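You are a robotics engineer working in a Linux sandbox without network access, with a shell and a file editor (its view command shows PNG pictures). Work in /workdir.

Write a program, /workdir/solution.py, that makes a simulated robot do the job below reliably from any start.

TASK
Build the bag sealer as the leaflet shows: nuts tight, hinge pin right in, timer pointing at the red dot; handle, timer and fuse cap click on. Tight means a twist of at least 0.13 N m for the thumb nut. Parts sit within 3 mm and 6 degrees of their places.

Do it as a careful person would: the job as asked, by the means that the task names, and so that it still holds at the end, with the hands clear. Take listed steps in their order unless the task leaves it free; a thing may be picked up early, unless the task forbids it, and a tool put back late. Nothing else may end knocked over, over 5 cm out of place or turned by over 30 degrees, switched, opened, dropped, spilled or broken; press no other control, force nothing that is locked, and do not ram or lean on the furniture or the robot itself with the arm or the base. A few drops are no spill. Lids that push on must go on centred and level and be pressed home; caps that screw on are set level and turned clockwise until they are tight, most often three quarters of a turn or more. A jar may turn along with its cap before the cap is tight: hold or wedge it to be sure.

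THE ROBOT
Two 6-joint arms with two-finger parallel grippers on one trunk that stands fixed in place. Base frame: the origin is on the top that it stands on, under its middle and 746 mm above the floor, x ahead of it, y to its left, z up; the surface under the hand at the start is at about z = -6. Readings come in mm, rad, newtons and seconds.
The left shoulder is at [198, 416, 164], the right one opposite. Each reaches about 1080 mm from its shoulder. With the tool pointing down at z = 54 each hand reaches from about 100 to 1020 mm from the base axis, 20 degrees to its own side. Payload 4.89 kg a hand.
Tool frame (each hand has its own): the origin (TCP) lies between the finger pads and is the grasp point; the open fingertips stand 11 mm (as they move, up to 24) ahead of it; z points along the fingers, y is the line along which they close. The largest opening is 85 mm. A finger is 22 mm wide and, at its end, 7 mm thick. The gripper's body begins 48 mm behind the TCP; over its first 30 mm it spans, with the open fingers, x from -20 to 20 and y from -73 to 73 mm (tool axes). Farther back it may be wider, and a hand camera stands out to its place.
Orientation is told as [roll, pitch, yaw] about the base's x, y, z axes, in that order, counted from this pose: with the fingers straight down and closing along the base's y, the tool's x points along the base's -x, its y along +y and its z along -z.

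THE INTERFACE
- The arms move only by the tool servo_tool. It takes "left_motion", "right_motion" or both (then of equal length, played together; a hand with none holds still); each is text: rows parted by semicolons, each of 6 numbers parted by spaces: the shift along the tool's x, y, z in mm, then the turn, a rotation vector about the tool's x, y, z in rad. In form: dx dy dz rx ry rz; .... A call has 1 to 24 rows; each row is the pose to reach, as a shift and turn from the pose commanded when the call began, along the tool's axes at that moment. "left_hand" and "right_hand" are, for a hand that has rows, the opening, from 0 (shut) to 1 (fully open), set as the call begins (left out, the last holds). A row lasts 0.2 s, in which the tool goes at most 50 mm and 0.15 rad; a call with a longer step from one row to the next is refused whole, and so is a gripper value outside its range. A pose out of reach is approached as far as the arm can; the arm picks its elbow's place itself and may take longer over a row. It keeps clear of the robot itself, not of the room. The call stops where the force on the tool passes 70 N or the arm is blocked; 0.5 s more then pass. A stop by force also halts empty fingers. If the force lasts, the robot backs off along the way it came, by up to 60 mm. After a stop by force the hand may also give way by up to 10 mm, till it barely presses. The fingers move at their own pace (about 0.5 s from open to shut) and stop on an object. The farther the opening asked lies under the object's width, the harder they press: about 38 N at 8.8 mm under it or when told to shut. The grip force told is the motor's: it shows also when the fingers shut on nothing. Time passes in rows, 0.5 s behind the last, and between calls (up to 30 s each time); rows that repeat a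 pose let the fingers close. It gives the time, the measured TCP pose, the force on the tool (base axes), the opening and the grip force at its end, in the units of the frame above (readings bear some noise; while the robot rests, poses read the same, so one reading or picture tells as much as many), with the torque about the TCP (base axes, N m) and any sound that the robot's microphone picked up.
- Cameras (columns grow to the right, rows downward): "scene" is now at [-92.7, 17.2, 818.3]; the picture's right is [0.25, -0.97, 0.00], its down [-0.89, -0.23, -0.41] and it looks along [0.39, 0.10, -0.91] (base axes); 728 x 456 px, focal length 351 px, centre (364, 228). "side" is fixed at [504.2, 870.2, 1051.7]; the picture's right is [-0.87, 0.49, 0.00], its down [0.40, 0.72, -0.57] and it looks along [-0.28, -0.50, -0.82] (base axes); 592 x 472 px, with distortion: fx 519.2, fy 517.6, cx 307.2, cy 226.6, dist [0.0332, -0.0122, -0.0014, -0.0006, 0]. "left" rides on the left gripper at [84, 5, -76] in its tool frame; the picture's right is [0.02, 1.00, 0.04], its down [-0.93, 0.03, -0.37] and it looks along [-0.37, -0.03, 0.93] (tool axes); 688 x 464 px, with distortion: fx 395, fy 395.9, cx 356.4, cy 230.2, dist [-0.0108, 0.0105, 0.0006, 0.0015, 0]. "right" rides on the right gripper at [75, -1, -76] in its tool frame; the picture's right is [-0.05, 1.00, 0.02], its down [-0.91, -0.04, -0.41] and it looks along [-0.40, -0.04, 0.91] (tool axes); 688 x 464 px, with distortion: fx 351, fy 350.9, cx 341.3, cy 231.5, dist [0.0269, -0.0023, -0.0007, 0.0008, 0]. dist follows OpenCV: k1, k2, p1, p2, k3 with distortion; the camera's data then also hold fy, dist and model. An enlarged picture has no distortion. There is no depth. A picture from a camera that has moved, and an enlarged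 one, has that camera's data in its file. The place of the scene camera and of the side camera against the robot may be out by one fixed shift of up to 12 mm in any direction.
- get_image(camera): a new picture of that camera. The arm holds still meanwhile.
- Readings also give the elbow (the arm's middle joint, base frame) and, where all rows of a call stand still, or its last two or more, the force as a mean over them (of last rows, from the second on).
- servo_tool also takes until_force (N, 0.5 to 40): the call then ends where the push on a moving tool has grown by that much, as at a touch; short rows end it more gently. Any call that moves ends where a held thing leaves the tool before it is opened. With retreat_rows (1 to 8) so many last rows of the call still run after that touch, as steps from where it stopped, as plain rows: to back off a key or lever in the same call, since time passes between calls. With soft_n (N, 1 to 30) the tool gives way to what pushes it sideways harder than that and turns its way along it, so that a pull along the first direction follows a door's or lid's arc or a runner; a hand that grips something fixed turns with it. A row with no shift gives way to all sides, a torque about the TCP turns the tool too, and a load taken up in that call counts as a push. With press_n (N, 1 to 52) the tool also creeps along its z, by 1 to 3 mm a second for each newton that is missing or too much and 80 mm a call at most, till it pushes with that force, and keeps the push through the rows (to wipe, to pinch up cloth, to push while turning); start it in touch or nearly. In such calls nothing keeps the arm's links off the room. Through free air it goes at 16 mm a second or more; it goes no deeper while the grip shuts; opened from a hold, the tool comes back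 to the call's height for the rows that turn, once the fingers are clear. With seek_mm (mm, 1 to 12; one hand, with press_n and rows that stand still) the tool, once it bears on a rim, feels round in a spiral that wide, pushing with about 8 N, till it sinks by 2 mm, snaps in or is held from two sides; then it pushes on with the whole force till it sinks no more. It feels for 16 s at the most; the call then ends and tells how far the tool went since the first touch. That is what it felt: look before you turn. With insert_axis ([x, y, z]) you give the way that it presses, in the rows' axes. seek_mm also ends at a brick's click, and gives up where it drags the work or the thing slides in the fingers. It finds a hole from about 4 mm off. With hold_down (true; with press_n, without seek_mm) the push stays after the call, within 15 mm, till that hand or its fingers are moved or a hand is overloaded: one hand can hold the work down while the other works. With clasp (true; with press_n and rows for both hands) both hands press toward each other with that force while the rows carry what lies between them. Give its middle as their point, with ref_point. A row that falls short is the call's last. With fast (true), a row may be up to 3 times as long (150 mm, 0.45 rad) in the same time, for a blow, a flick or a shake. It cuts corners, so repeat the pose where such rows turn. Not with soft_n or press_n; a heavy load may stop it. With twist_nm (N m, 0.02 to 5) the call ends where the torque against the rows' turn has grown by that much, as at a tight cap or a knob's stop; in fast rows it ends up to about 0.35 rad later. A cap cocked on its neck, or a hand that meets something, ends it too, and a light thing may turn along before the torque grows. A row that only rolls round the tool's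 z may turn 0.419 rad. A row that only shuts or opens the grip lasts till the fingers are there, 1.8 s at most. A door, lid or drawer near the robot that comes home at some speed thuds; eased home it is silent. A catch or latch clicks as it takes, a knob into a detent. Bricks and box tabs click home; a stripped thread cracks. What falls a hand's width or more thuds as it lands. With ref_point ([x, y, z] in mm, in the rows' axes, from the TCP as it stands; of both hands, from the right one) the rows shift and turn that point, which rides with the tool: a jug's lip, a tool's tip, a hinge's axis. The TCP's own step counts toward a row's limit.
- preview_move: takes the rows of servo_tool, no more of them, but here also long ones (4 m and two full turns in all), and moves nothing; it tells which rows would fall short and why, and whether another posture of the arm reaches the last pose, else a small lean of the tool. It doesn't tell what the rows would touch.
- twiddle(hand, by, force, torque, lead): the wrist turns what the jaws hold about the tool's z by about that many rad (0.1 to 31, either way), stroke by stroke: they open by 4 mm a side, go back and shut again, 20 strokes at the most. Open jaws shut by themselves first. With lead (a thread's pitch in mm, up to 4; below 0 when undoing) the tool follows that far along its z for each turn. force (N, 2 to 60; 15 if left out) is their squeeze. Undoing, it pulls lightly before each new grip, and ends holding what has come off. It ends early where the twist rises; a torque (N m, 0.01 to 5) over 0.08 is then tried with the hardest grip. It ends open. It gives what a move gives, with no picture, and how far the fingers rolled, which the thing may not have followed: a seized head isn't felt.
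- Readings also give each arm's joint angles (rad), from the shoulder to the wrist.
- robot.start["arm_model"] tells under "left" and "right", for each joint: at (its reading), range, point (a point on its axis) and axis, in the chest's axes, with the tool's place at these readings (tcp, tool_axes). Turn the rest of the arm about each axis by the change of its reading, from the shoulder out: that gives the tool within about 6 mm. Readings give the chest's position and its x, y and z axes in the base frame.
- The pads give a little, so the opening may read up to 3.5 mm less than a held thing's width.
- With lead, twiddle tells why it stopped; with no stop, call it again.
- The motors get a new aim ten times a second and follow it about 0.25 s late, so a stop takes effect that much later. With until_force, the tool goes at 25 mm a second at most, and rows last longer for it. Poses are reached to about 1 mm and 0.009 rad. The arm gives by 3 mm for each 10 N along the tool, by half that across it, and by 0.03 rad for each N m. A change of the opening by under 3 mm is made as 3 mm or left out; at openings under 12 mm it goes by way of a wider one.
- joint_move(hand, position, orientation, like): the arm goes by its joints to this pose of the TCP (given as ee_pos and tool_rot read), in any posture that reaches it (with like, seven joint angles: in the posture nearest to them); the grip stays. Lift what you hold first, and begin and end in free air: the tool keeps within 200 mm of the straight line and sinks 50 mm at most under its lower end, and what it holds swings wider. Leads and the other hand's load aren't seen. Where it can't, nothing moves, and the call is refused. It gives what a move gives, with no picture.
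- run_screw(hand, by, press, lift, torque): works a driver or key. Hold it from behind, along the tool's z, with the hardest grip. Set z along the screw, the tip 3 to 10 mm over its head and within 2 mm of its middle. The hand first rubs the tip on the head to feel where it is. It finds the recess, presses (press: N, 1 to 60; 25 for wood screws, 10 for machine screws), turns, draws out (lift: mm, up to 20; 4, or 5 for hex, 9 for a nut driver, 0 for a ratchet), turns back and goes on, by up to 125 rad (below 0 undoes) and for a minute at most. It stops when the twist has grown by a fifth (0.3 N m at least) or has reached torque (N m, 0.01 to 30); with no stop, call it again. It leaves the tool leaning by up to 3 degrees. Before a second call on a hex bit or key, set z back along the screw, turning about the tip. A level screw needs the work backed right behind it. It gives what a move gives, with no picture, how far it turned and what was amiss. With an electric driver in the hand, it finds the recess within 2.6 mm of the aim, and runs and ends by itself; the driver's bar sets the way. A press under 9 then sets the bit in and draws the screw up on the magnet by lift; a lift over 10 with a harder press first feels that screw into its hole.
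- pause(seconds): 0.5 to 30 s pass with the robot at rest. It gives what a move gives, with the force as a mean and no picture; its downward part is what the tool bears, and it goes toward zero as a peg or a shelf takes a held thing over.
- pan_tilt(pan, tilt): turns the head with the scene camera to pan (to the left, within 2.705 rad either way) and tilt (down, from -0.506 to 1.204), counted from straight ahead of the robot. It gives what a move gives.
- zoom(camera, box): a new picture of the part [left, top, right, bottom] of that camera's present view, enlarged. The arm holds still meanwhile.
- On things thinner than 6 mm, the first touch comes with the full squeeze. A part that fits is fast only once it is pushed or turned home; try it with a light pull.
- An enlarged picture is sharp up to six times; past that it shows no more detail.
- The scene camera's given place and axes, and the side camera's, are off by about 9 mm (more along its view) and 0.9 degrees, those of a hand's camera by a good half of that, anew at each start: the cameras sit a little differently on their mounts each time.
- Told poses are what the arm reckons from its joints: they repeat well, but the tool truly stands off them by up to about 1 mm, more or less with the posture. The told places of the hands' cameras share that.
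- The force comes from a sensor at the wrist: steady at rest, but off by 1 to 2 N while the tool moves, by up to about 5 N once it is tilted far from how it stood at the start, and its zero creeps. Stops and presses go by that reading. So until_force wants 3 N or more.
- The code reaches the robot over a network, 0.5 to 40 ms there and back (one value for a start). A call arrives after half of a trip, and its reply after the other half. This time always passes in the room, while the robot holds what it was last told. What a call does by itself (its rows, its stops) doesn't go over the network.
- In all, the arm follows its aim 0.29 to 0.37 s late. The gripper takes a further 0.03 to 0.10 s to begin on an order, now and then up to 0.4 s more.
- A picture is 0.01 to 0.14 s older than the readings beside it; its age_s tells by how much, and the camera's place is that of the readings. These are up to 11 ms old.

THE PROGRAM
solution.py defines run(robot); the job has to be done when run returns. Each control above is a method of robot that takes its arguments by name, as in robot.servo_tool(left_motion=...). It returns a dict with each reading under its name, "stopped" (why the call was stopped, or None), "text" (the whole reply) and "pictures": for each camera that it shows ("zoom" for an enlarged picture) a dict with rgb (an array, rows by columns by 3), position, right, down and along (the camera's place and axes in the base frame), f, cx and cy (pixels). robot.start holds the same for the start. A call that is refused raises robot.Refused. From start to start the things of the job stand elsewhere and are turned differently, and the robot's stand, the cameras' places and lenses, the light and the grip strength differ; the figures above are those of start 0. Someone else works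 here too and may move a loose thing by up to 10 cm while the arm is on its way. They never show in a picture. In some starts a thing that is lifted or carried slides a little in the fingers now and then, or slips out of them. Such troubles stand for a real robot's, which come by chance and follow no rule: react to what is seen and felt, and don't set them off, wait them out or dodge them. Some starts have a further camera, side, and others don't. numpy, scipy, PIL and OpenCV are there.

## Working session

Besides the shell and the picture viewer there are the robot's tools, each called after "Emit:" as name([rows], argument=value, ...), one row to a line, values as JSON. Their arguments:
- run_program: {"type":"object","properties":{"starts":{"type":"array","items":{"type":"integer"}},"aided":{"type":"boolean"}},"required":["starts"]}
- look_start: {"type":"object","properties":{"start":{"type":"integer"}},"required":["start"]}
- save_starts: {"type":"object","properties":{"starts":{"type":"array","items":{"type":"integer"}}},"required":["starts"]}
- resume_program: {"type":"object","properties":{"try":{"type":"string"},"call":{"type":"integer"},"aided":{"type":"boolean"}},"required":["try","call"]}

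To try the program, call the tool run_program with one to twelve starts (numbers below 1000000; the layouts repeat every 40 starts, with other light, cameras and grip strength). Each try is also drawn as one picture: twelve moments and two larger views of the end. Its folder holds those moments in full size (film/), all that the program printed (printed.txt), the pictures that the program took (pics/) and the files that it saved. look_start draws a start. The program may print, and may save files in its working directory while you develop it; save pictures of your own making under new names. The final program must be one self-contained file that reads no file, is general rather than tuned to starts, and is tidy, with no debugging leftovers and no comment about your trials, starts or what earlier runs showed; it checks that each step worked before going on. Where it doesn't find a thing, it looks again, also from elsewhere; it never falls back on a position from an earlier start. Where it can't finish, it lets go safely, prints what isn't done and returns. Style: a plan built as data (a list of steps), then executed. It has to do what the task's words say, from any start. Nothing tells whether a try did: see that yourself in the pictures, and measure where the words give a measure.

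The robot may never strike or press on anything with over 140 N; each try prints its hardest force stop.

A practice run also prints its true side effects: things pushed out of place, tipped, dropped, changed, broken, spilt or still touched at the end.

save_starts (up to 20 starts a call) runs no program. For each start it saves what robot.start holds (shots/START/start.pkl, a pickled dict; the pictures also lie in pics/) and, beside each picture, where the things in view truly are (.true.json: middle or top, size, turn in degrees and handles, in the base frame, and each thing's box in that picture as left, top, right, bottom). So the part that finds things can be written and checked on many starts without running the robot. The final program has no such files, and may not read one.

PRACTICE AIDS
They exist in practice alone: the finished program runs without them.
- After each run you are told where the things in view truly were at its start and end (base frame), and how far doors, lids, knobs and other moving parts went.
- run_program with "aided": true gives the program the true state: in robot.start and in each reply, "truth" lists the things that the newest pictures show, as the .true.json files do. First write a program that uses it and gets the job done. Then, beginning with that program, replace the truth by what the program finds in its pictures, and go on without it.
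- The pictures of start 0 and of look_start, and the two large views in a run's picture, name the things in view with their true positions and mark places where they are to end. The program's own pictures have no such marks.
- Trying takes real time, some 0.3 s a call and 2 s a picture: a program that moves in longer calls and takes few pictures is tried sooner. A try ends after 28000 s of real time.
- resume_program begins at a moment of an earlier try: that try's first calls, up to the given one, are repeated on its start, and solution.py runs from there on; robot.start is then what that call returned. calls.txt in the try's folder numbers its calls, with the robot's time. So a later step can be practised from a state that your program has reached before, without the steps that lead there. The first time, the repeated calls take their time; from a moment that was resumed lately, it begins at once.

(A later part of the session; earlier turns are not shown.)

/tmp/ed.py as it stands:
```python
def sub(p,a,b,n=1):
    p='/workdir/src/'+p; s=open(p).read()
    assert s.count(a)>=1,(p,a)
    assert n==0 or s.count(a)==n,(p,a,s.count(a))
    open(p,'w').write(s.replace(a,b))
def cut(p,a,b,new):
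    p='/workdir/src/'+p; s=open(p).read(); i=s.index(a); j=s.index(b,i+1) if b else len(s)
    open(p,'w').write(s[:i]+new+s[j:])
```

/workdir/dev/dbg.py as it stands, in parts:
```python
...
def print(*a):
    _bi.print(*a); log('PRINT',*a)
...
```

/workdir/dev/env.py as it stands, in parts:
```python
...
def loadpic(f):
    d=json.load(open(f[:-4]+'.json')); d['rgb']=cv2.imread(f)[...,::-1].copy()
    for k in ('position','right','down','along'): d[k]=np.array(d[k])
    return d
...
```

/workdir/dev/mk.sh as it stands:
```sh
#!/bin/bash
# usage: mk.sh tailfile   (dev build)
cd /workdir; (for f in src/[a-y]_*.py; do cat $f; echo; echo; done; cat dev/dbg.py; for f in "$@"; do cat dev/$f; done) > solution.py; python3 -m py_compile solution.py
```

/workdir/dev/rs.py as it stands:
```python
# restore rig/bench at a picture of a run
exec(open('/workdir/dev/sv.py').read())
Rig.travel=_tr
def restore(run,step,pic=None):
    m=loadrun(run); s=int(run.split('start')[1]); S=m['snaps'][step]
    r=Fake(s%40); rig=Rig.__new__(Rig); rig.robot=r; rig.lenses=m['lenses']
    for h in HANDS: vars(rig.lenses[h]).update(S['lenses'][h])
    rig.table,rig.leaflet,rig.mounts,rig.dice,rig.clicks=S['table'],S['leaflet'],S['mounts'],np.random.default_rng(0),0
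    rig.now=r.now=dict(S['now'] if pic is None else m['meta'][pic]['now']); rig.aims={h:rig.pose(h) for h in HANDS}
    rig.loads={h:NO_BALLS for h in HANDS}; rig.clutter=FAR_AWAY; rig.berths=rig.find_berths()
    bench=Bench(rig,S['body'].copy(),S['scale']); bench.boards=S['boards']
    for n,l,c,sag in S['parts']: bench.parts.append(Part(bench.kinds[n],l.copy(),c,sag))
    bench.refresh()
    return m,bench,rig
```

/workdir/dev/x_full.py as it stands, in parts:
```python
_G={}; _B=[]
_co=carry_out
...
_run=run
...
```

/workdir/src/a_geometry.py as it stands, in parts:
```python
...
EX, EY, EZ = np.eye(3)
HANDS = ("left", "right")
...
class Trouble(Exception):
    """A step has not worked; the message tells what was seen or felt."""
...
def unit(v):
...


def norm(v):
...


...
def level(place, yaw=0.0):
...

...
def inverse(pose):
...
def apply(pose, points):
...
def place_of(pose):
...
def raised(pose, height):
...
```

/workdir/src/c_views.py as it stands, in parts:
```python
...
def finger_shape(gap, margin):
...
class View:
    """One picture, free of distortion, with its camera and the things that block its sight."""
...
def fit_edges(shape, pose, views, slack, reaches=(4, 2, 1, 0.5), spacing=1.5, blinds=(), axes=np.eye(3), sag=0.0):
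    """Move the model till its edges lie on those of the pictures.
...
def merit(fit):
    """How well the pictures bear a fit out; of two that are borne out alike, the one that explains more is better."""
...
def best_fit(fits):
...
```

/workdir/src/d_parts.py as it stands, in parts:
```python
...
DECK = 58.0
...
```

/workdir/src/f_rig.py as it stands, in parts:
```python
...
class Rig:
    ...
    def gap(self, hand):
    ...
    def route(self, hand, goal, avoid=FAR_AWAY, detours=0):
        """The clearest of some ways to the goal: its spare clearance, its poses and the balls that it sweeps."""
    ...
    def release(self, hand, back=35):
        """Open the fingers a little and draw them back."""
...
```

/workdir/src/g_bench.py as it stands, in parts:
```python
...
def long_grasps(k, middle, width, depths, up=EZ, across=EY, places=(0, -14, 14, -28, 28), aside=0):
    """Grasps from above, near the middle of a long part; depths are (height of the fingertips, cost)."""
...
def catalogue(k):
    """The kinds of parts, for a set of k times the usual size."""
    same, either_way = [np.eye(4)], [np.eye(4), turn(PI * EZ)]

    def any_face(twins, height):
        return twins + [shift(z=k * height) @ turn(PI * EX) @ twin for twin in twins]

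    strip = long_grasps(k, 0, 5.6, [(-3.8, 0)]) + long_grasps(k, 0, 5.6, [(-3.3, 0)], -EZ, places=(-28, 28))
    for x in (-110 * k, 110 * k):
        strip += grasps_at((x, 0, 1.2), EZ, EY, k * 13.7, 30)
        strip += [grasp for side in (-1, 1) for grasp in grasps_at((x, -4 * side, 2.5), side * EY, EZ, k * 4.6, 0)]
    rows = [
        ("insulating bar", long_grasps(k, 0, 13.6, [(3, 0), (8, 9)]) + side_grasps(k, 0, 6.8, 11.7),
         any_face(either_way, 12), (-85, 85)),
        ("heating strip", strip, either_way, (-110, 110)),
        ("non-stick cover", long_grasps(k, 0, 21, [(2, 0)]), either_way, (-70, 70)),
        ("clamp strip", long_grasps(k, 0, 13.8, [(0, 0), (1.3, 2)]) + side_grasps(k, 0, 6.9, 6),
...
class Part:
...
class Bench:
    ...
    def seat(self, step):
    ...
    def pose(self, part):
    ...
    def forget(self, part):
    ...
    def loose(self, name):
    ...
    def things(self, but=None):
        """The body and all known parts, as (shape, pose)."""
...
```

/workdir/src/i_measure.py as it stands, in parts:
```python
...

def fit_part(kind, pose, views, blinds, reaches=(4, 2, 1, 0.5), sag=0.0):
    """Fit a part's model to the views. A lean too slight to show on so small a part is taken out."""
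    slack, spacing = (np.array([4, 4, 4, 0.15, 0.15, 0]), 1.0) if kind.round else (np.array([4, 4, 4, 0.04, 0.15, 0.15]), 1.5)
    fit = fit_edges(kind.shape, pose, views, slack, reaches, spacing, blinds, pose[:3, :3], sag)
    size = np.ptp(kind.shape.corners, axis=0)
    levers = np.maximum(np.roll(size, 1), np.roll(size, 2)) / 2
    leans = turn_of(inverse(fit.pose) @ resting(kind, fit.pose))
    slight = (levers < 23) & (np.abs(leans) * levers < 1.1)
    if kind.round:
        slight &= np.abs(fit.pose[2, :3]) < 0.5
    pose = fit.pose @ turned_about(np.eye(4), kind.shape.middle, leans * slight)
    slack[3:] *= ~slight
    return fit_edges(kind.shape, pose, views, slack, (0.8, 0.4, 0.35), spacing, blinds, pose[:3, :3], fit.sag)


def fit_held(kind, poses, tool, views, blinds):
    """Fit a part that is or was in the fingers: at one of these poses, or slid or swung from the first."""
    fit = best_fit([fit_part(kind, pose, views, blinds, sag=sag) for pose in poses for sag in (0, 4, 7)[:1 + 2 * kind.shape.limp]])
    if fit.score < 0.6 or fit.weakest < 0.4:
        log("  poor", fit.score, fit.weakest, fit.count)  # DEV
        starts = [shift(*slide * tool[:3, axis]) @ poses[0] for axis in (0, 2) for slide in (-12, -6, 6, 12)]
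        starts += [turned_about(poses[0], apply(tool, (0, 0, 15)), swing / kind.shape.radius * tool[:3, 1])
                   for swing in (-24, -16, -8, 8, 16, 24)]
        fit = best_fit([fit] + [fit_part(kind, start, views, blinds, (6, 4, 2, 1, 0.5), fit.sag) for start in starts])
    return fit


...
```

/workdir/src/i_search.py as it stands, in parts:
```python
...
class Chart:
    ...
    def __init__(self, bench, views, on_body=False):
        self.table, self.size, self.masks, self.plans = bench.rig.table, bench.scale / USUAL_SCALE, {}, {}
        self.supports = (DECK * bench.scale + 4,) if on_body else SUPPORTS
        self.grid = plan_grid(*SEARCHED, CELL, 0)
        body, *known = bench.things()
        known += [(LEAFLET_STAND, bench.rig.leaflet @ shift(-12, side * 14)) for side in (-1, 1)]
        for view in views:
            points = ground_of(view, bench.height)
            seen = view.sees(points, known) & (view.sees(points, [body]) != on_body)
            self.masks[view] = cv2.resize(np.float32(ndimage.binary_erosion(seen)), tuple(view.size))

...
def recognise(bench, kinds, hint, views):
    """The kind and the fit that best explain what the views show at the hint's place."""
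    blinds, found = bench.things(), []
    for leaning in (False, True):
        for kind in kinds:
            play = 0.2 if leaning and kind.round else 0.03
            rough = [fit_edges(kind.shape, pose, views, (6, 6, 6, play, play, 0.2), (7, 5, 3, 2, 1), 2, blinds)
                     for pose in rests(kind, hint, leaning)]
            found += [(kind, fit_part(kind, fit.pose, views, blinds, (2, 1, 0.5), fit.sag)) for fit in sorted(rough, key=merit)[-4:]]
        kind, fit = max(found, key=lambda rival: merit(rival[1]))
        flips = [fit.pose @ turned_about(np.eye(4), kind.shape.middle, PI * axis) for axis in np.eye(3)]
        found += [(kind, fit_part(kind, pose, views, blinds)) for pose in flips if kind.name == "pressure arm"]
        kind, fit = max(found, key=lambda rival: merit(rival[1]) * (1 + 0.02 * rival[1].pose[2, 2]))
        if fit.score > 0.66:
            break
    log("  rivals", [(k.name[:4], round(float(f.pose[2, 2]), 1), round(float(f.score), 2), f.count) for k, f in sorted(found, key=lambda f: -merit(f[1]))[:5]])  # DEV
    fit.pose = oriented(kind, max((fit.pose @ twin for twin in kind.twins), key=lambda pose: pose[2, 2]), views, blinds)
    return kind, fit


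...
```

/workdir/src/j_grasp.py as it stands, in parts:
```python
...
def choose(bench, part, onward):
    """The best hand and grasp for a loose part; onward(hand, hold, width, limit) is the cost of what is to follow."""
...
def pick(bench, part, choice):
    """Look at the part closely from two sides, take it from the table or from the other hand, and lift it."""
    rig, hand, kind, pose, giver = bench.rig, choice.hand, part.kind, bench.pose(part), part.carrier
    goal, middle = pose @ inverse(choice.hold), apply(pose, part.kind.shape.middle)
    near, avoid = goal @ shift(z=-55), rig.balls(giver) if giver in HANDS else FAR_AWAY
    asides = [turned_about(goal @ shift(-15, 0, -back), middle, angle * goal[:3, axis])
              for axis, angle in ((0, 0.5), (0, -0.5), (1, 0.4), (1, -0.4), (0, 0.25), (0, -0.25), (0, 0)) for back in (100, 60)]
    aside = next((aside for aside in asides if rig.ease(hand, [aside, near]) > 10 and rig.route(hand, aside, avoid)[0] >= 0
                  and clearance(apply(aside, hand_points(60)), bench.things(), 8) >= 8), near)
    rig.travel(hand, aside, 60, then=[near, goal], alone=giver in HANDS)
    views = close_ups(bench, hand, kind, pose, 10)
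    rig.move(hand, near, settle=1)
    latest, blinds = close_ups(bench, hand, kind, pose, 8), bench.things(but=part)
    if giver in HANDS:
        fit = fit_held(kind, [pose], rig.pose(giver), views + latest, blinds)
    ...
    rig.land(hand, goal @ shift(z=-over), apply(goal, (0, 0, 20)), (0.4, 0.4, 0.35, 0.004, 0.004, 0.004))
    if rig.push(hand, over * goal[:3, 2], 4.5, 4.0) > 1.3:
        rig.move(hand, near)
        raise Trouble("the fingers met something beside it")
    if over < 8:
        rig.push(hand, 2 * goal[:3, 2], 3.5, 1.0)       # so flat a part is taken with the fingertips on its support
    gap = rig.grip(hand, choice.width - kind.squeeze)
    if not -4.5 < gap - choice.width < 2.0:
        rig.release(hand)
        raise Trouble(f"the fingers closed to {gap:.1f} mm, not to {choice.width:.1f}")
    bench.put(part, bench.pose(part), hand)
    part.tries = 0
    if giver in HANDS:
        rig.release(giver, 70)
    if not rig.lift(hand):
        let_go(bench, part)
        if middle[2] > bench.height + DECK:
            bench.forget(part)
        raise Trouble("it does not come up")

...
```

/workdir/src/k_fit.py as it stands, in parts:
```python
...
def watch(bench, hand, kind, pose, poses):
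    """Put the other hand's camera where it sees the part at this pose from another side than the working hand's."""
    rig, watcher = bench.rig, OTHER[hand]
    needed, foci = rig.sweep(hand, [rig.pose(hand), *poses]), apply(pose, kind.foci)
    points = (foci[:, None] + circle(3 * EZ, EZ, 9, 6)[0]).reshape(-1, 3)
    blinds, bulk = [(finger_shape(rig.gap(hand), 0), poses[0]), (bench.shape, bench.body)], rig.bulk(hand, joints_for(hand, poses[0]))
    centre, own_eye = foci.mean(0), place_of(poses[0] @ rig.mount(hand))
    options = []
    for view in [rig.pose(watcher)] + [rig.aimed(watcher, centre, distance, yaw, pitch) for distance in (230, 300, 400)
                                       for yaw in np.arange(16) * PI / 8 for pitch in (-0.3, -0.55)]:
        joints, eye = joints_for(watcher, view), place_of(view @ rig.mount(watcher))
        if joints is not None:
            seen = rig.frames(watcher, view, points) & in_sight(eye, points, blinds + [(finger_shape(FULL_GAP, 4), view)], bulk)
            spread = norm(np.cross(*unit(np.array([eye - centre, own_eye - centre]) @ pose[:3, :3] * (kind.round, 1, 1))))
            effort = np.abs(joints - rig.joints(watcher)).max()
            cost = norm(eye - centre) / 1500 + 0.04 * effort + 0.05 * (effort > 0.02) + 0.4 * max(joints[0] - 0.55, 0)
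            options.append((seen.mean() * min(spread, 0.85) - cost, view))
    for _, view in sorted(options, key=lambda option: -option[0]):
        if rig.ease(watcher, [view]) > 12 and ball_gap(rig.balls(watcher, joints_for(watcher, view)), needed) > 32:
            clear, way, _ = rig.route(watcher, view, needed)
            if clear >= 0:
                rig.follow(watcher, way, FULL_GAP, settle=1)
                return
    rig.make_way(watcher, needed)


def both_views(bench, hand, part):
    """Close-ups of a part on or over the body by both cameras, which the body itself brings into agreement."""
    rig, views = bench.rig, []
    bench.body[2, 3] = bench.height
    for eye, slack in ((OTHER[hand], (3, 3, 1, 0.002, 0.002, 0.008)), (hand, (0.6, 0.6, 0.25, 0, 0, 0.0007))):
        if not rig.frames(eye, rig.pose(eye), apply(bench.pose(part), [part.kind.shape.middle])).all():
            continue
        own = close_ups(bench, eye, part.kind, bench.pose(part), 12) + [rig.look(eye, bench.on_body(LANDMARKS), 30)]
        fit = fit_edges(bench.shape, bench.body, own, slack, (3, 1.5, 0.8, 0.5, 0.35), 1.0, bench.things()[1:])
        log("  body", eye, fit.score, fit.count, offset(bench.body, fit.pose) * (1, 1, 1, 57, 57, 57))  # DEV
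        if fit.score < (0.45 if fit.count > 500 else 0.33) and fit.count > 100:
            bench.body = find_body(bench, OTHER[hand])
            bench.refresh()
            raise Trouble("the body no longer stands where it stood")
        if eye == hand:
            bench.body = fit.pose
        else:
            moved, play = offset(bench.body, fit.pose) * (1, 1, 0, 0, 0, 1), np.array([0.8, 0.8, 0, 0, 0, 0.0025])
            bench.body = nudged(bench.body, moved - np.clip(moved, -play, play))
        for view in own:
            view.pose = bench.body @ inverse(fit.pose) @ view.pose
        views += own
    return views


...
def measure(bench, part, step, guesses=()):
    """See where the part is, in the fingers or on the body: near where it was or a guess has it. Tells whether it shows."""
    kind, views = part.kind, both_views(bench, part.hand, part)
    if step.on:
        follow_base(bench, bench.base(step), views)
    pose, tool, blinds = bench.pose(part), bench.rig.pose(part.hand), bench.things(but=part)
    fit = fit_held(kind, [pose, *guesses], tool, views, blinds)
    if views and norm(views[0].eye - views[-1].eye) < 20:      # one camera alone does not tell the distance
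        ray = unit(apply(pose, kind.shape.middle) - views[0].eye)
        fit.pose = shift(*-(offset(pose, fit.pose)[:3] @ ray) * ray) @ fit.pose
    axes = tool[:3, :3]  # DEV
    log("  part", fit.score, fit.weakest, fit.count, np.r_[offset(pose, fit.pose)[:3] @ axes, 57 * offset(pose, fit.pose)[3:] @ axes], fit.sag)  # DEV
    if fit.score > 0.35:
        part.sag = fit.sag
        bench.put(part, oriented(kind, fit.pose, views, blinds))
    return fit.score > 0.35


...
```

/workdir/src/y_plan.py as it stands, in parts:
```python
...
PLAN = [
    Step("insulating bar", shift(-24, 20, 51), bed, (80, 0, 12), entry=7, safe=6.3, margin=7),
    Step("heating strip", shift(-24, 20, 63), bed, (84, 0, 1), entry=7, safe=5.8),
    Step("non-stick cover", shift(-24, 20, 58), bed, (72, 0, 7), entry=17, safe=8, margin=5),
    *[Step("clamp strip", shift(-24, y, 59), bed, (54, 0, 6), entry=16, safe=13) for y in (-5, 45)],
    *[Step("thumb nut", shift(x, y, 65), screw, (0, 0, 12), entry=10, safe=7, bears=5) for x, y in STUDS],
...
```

```bash
cd /workdir; python3 - <<'E'
import sys; sys.path.insert(0,'/workdir/dev')
from ed import *
cut('i_measure.py','def fit_part(','    fit = fit_edges(kind.shape, pose, views, slack, reaches','''def fit_part(kind, pose, views, blinds, reaches=(4, 2, 1, 0.5), sag=0.0, known=True):
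    """Fit a part's model to the views. A lean too slight to show on so small a part is taken out.

    A long part that is seen from one side alone keeps its known distance and slope.
    """
    slack, spacing = (np.array([4, 4, 4, 0.15, 0.15, 0]), 1.0) if kind.round else (np.array([4, 4, 4, 0.04, 0.15, 0.15]), 1.5)
    if known and views and not kind.round:
        sides = unit(apply(inverse(pose), [view.eye for view in views]) * (0, 1, 1))
        if np.ptp(sides, axis=0).max() < 0.15:
            facing = np.arange(3) == np.abs(sides[0]).argmax()
            slack *= np.r_[~facing, facing]
''')
sub('i_measure.py','''for axis in (0, 2) for slide in (-12, -6, 6, 12)]''','''for axis in range(3) for slide in (-12, -6, 6, 12)]''')
sub('i_measure.py','''        fit = best_fit([fit] + [fit_part(kind, start, views, blinds, (6, 4, 2, 1, 0.5), fit.sag) for start in starts])
    return fit''','''        rival = best_fit([fit_part(kind, start, views, blinds, (6, 4, 2, 1, 0.5), fit.sag) for start in starts])
        if merit(rival) > 1.08 * merit(fit) or rival.weakest > fit.weakest + 0.2:
            return rival
    return fit''')
sub('i_search.py','''            found += [(kind, fit_part(kind, fit.pose, views, blinds, (2, 1, 0.5), fit.sag)) for fit in sorted(rough, key=merit)[-4:]]''','''            found += [(kind, fit_part(kind, fit.pose, views, blinds, (2, 1, 0.5), fit.sag, known=False))
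                      for fit in sorted(rough, key=merit)[-4:]]''')
sub('i_search.py','fit_part(kind, pose, views, blinds)) for pose in flips','fit_part(kind, pose, views, blinds, known=False)) for pose in flips')
sub('i_search.py','    blinds, found = bench.things(), []\n','    blinds, found = [(shape, raised(pose, -2)) for shape, pose in bench.things()], []     # lest they hide what lies on them\n')
sub('i_search.py','(DECK * bench.scale + 4,) if on_body','DECK * bench.scale + np.array([0, 7]) if on_body')
sub('k_fit.py','if views and norm(views[0].eye','if kind.round and views and norm(views[0].eye')
sub('k_fit.py','apply(bench.pose(part), [part.kind.shape.middle])).all()','apply(bench.pose(part), [part.kind.shape.middle, *part.kind.foci])).any()')
sub('k_fit.py','for pitch in (-0.3, -0.55)]','for pitch in (-0.3, -0.55, -0.75)]')
sub('k_fit.py','options.append((seen.mean() * min(spread, 0.85) - cost, view))','options.append((seen.mean() ** 1.5 * min(spread, 0.85) - cost, view))')
sub('k_fit.py','rig.route(watcher, view, needed)','rig.route(watcher, view, needed, 15)')
sub('j_grasp.py','((0, 0.5), (0, -0.5), (1, 0.4), (1, -0.4), (0, 0.25), (0, -0.25), (0, 0))','((0, 0.5), (0, -0.5), (0, 0.28), (0, -0.28), (1, 0.4), (1, -0.4), (0, 0))')
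sub('g_bench.py','''    strip = long_grasps(k, 0, 5.6, [(-3.8, 0)]) + long_grasps(k, 0, 5.6, [(-3.3, 0)], -EZ, places=(-28, 28))
''','''    strip = long_grasps(k, 0, 5.6, [(-3.8, 0)]) + long_grasps(k, 0, 5.6, [(-3.8, -10)], places=(-86 * k, 86 * k))
    strip += long_grasps(k, 0, 5.6, [(-3.3, 0)], -EZ, places=(-28, 28))
''')
sub('j_grasp.py','''        rig.release(hand)
        raise Trouble(f"the fingers closed''','''        rig.release(hand)
        if gap < 1 and giver not in HANDS and len(part.shunned) > 1:
            bench.forget(part)
        raise Trouble(f"the fingers closed''')
E
sed -n 10,32p src/i_measure.py; cd dev; cat > t54.py <<'E'
exec(open('/workdir/dev/rs.py').read())
log=print
m,bench,rig=restore('020_start414',1,152)
bench.parts=[p for p in bench.parts if p.kind.name!='heating strip']
def vw(i):
    rig.now=m['meta'][i]['now']; h=m['meta'][i]['cam']
    return View(loadpic(m['meta'][i]['file']),rig.lenses[h],[(finger_shape(rig.gap(k),0.8),rig.pose(k)) for k in HANDS])
V=[vw(i) for i in (152,153,154,155)]
for dz in (0,4,7):
    k,f=recognise(bench,[bench.kinds['heating strip']],level((331.17,-187.65,bench.height+DECK*bench.scale+dz),np.radians(109)),V)
    print(f.score,f.weakest,f.count,place_of(inverse(bench.seat(PLAN[1]))@f.pose),f.pose[2,2])
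    if dz==0:
        p=Part(k,f.pose); c=choose(bench,p,partial(seating,bench,PLAN[1])); print(c.cost,c.hand)
m,bench,rig=restore('020_start400',1)
p=bench.loose('heating strip')[0]; c=choose(bench,p,partial(seating,bench,PLAN[1])); print(c.cost,c.hand,place_of(inverse(c.hold)))
E
python3 t54.py 2>&1 | tail
```

```text
def fit_part(kind, pose, views, blinds, reaches=(4, 2, 1, 0.5), sag=0.0, known=True):
    """Fit a part's model to the views. A lean too slight to show on so small a part is taken out.

    A long part that is seen from one side alone keeps its known distance and slope.
    """
    slack, spacing = (np.array([4, 4, 4, 0.15, 0.15, 0]), 1.0) if kind.round else (np.array([4, 4, 4, 0.04, 0.15, 0.15]), 1.5)
    if known and views and not kind.round:
        sides = unit(apply(inverse(pose), [view.eye for view in views]) * (0, 1, 1))
        if np.ptp(sides, axis=0).max() < 0.15:
            facing = np.arange(3) == np.abs(sides[0]).argmax()
            slack *= np.r_[~facing, facing]
    fit = fit_edges(kind.shape, pose, views, slack, reaches, spacing, blinds, pose[:3, :3], sag)
    size = np.ptp(kind.shape.corners, axis=0)
    levers = np.maximum(np.roll(size, 1), np.roll(size, 2)) / 2
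    leans = turn_of(inverse(fit.pose) @ resting(kind, fit.pose))
    slight = (levers < 23) & (np.abs(leans) * levers < 1.1)
    if kind.round:
        slight &= np.abs(fit.pose[2, :3]) < 0.5
    pose = fit.pose @ turned_about(np.eye(4), kind.shape.middle, leans * slight)
    slack[3:] *= ~slight
    return fit_edges(kind.shape, pose, views, slack, (0.8, 0.4, 0.35), spacing, blinds, pose[:3, :3], fit.sag)


  rivals [('heat', 1.0, 0.75, 1443), ('heat', -1.0, 0.62, 1418), ('heat', 0.0, 0.53, 1142), ('heat', 0.0, 0.51, 1271)]
0.7544599953770749 0.6725598933791916 1443 [ -5.34 -10.17  -4.95] 0.9999995608372496
66.35523491436417 right
  rivals [('heat', -1.0, 0.62, 1418), ('heat', 1.0, 0.59, 1491), ('heat', 1.0, 0.54, 1468), ('heat', 1.0, 0.52, 1480), ('heat', -0.0, 0.5, 1340)]
0.5904072759665991 0.2809521392619525 1491 [ -3.54 -11.02   3.79] 0.9999928749583059
  rivals [('heat', -1.0, 0.62, 1419), ('heat', 1.0, 0.59, 1491), ('heat', -0.0, 0.5, 1340), ('heat', 0.0, 0.5, 1271), ('heat', -1.0, 0.45, 1425)]
0.5908100004000807 0.2810755834479191 1491 [ -3.54 -11.02   3.79] 0.9999926770691038
32.388539063625906 left [103.85   0.    25.49]
```

```bash
cd /workdir/dev; timeout 560 python3 -u t32.py 0 1 011_start11 2>&1 | tail -5 | cut -c1-200; ./mk.sh x_full.py; grep -c "known=False" ../solution.py
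```

```text
011_start11 ok:0/31 ok:1/34 ok:1/59 ok:0/21 ok:1/30 ok:1/32 ok:2/28 ok:1/27 ok:2/33 ok:2/32 ok:1/37 ok:1/32 ok:3/61 ok:2/62 ok:1/50
2
```

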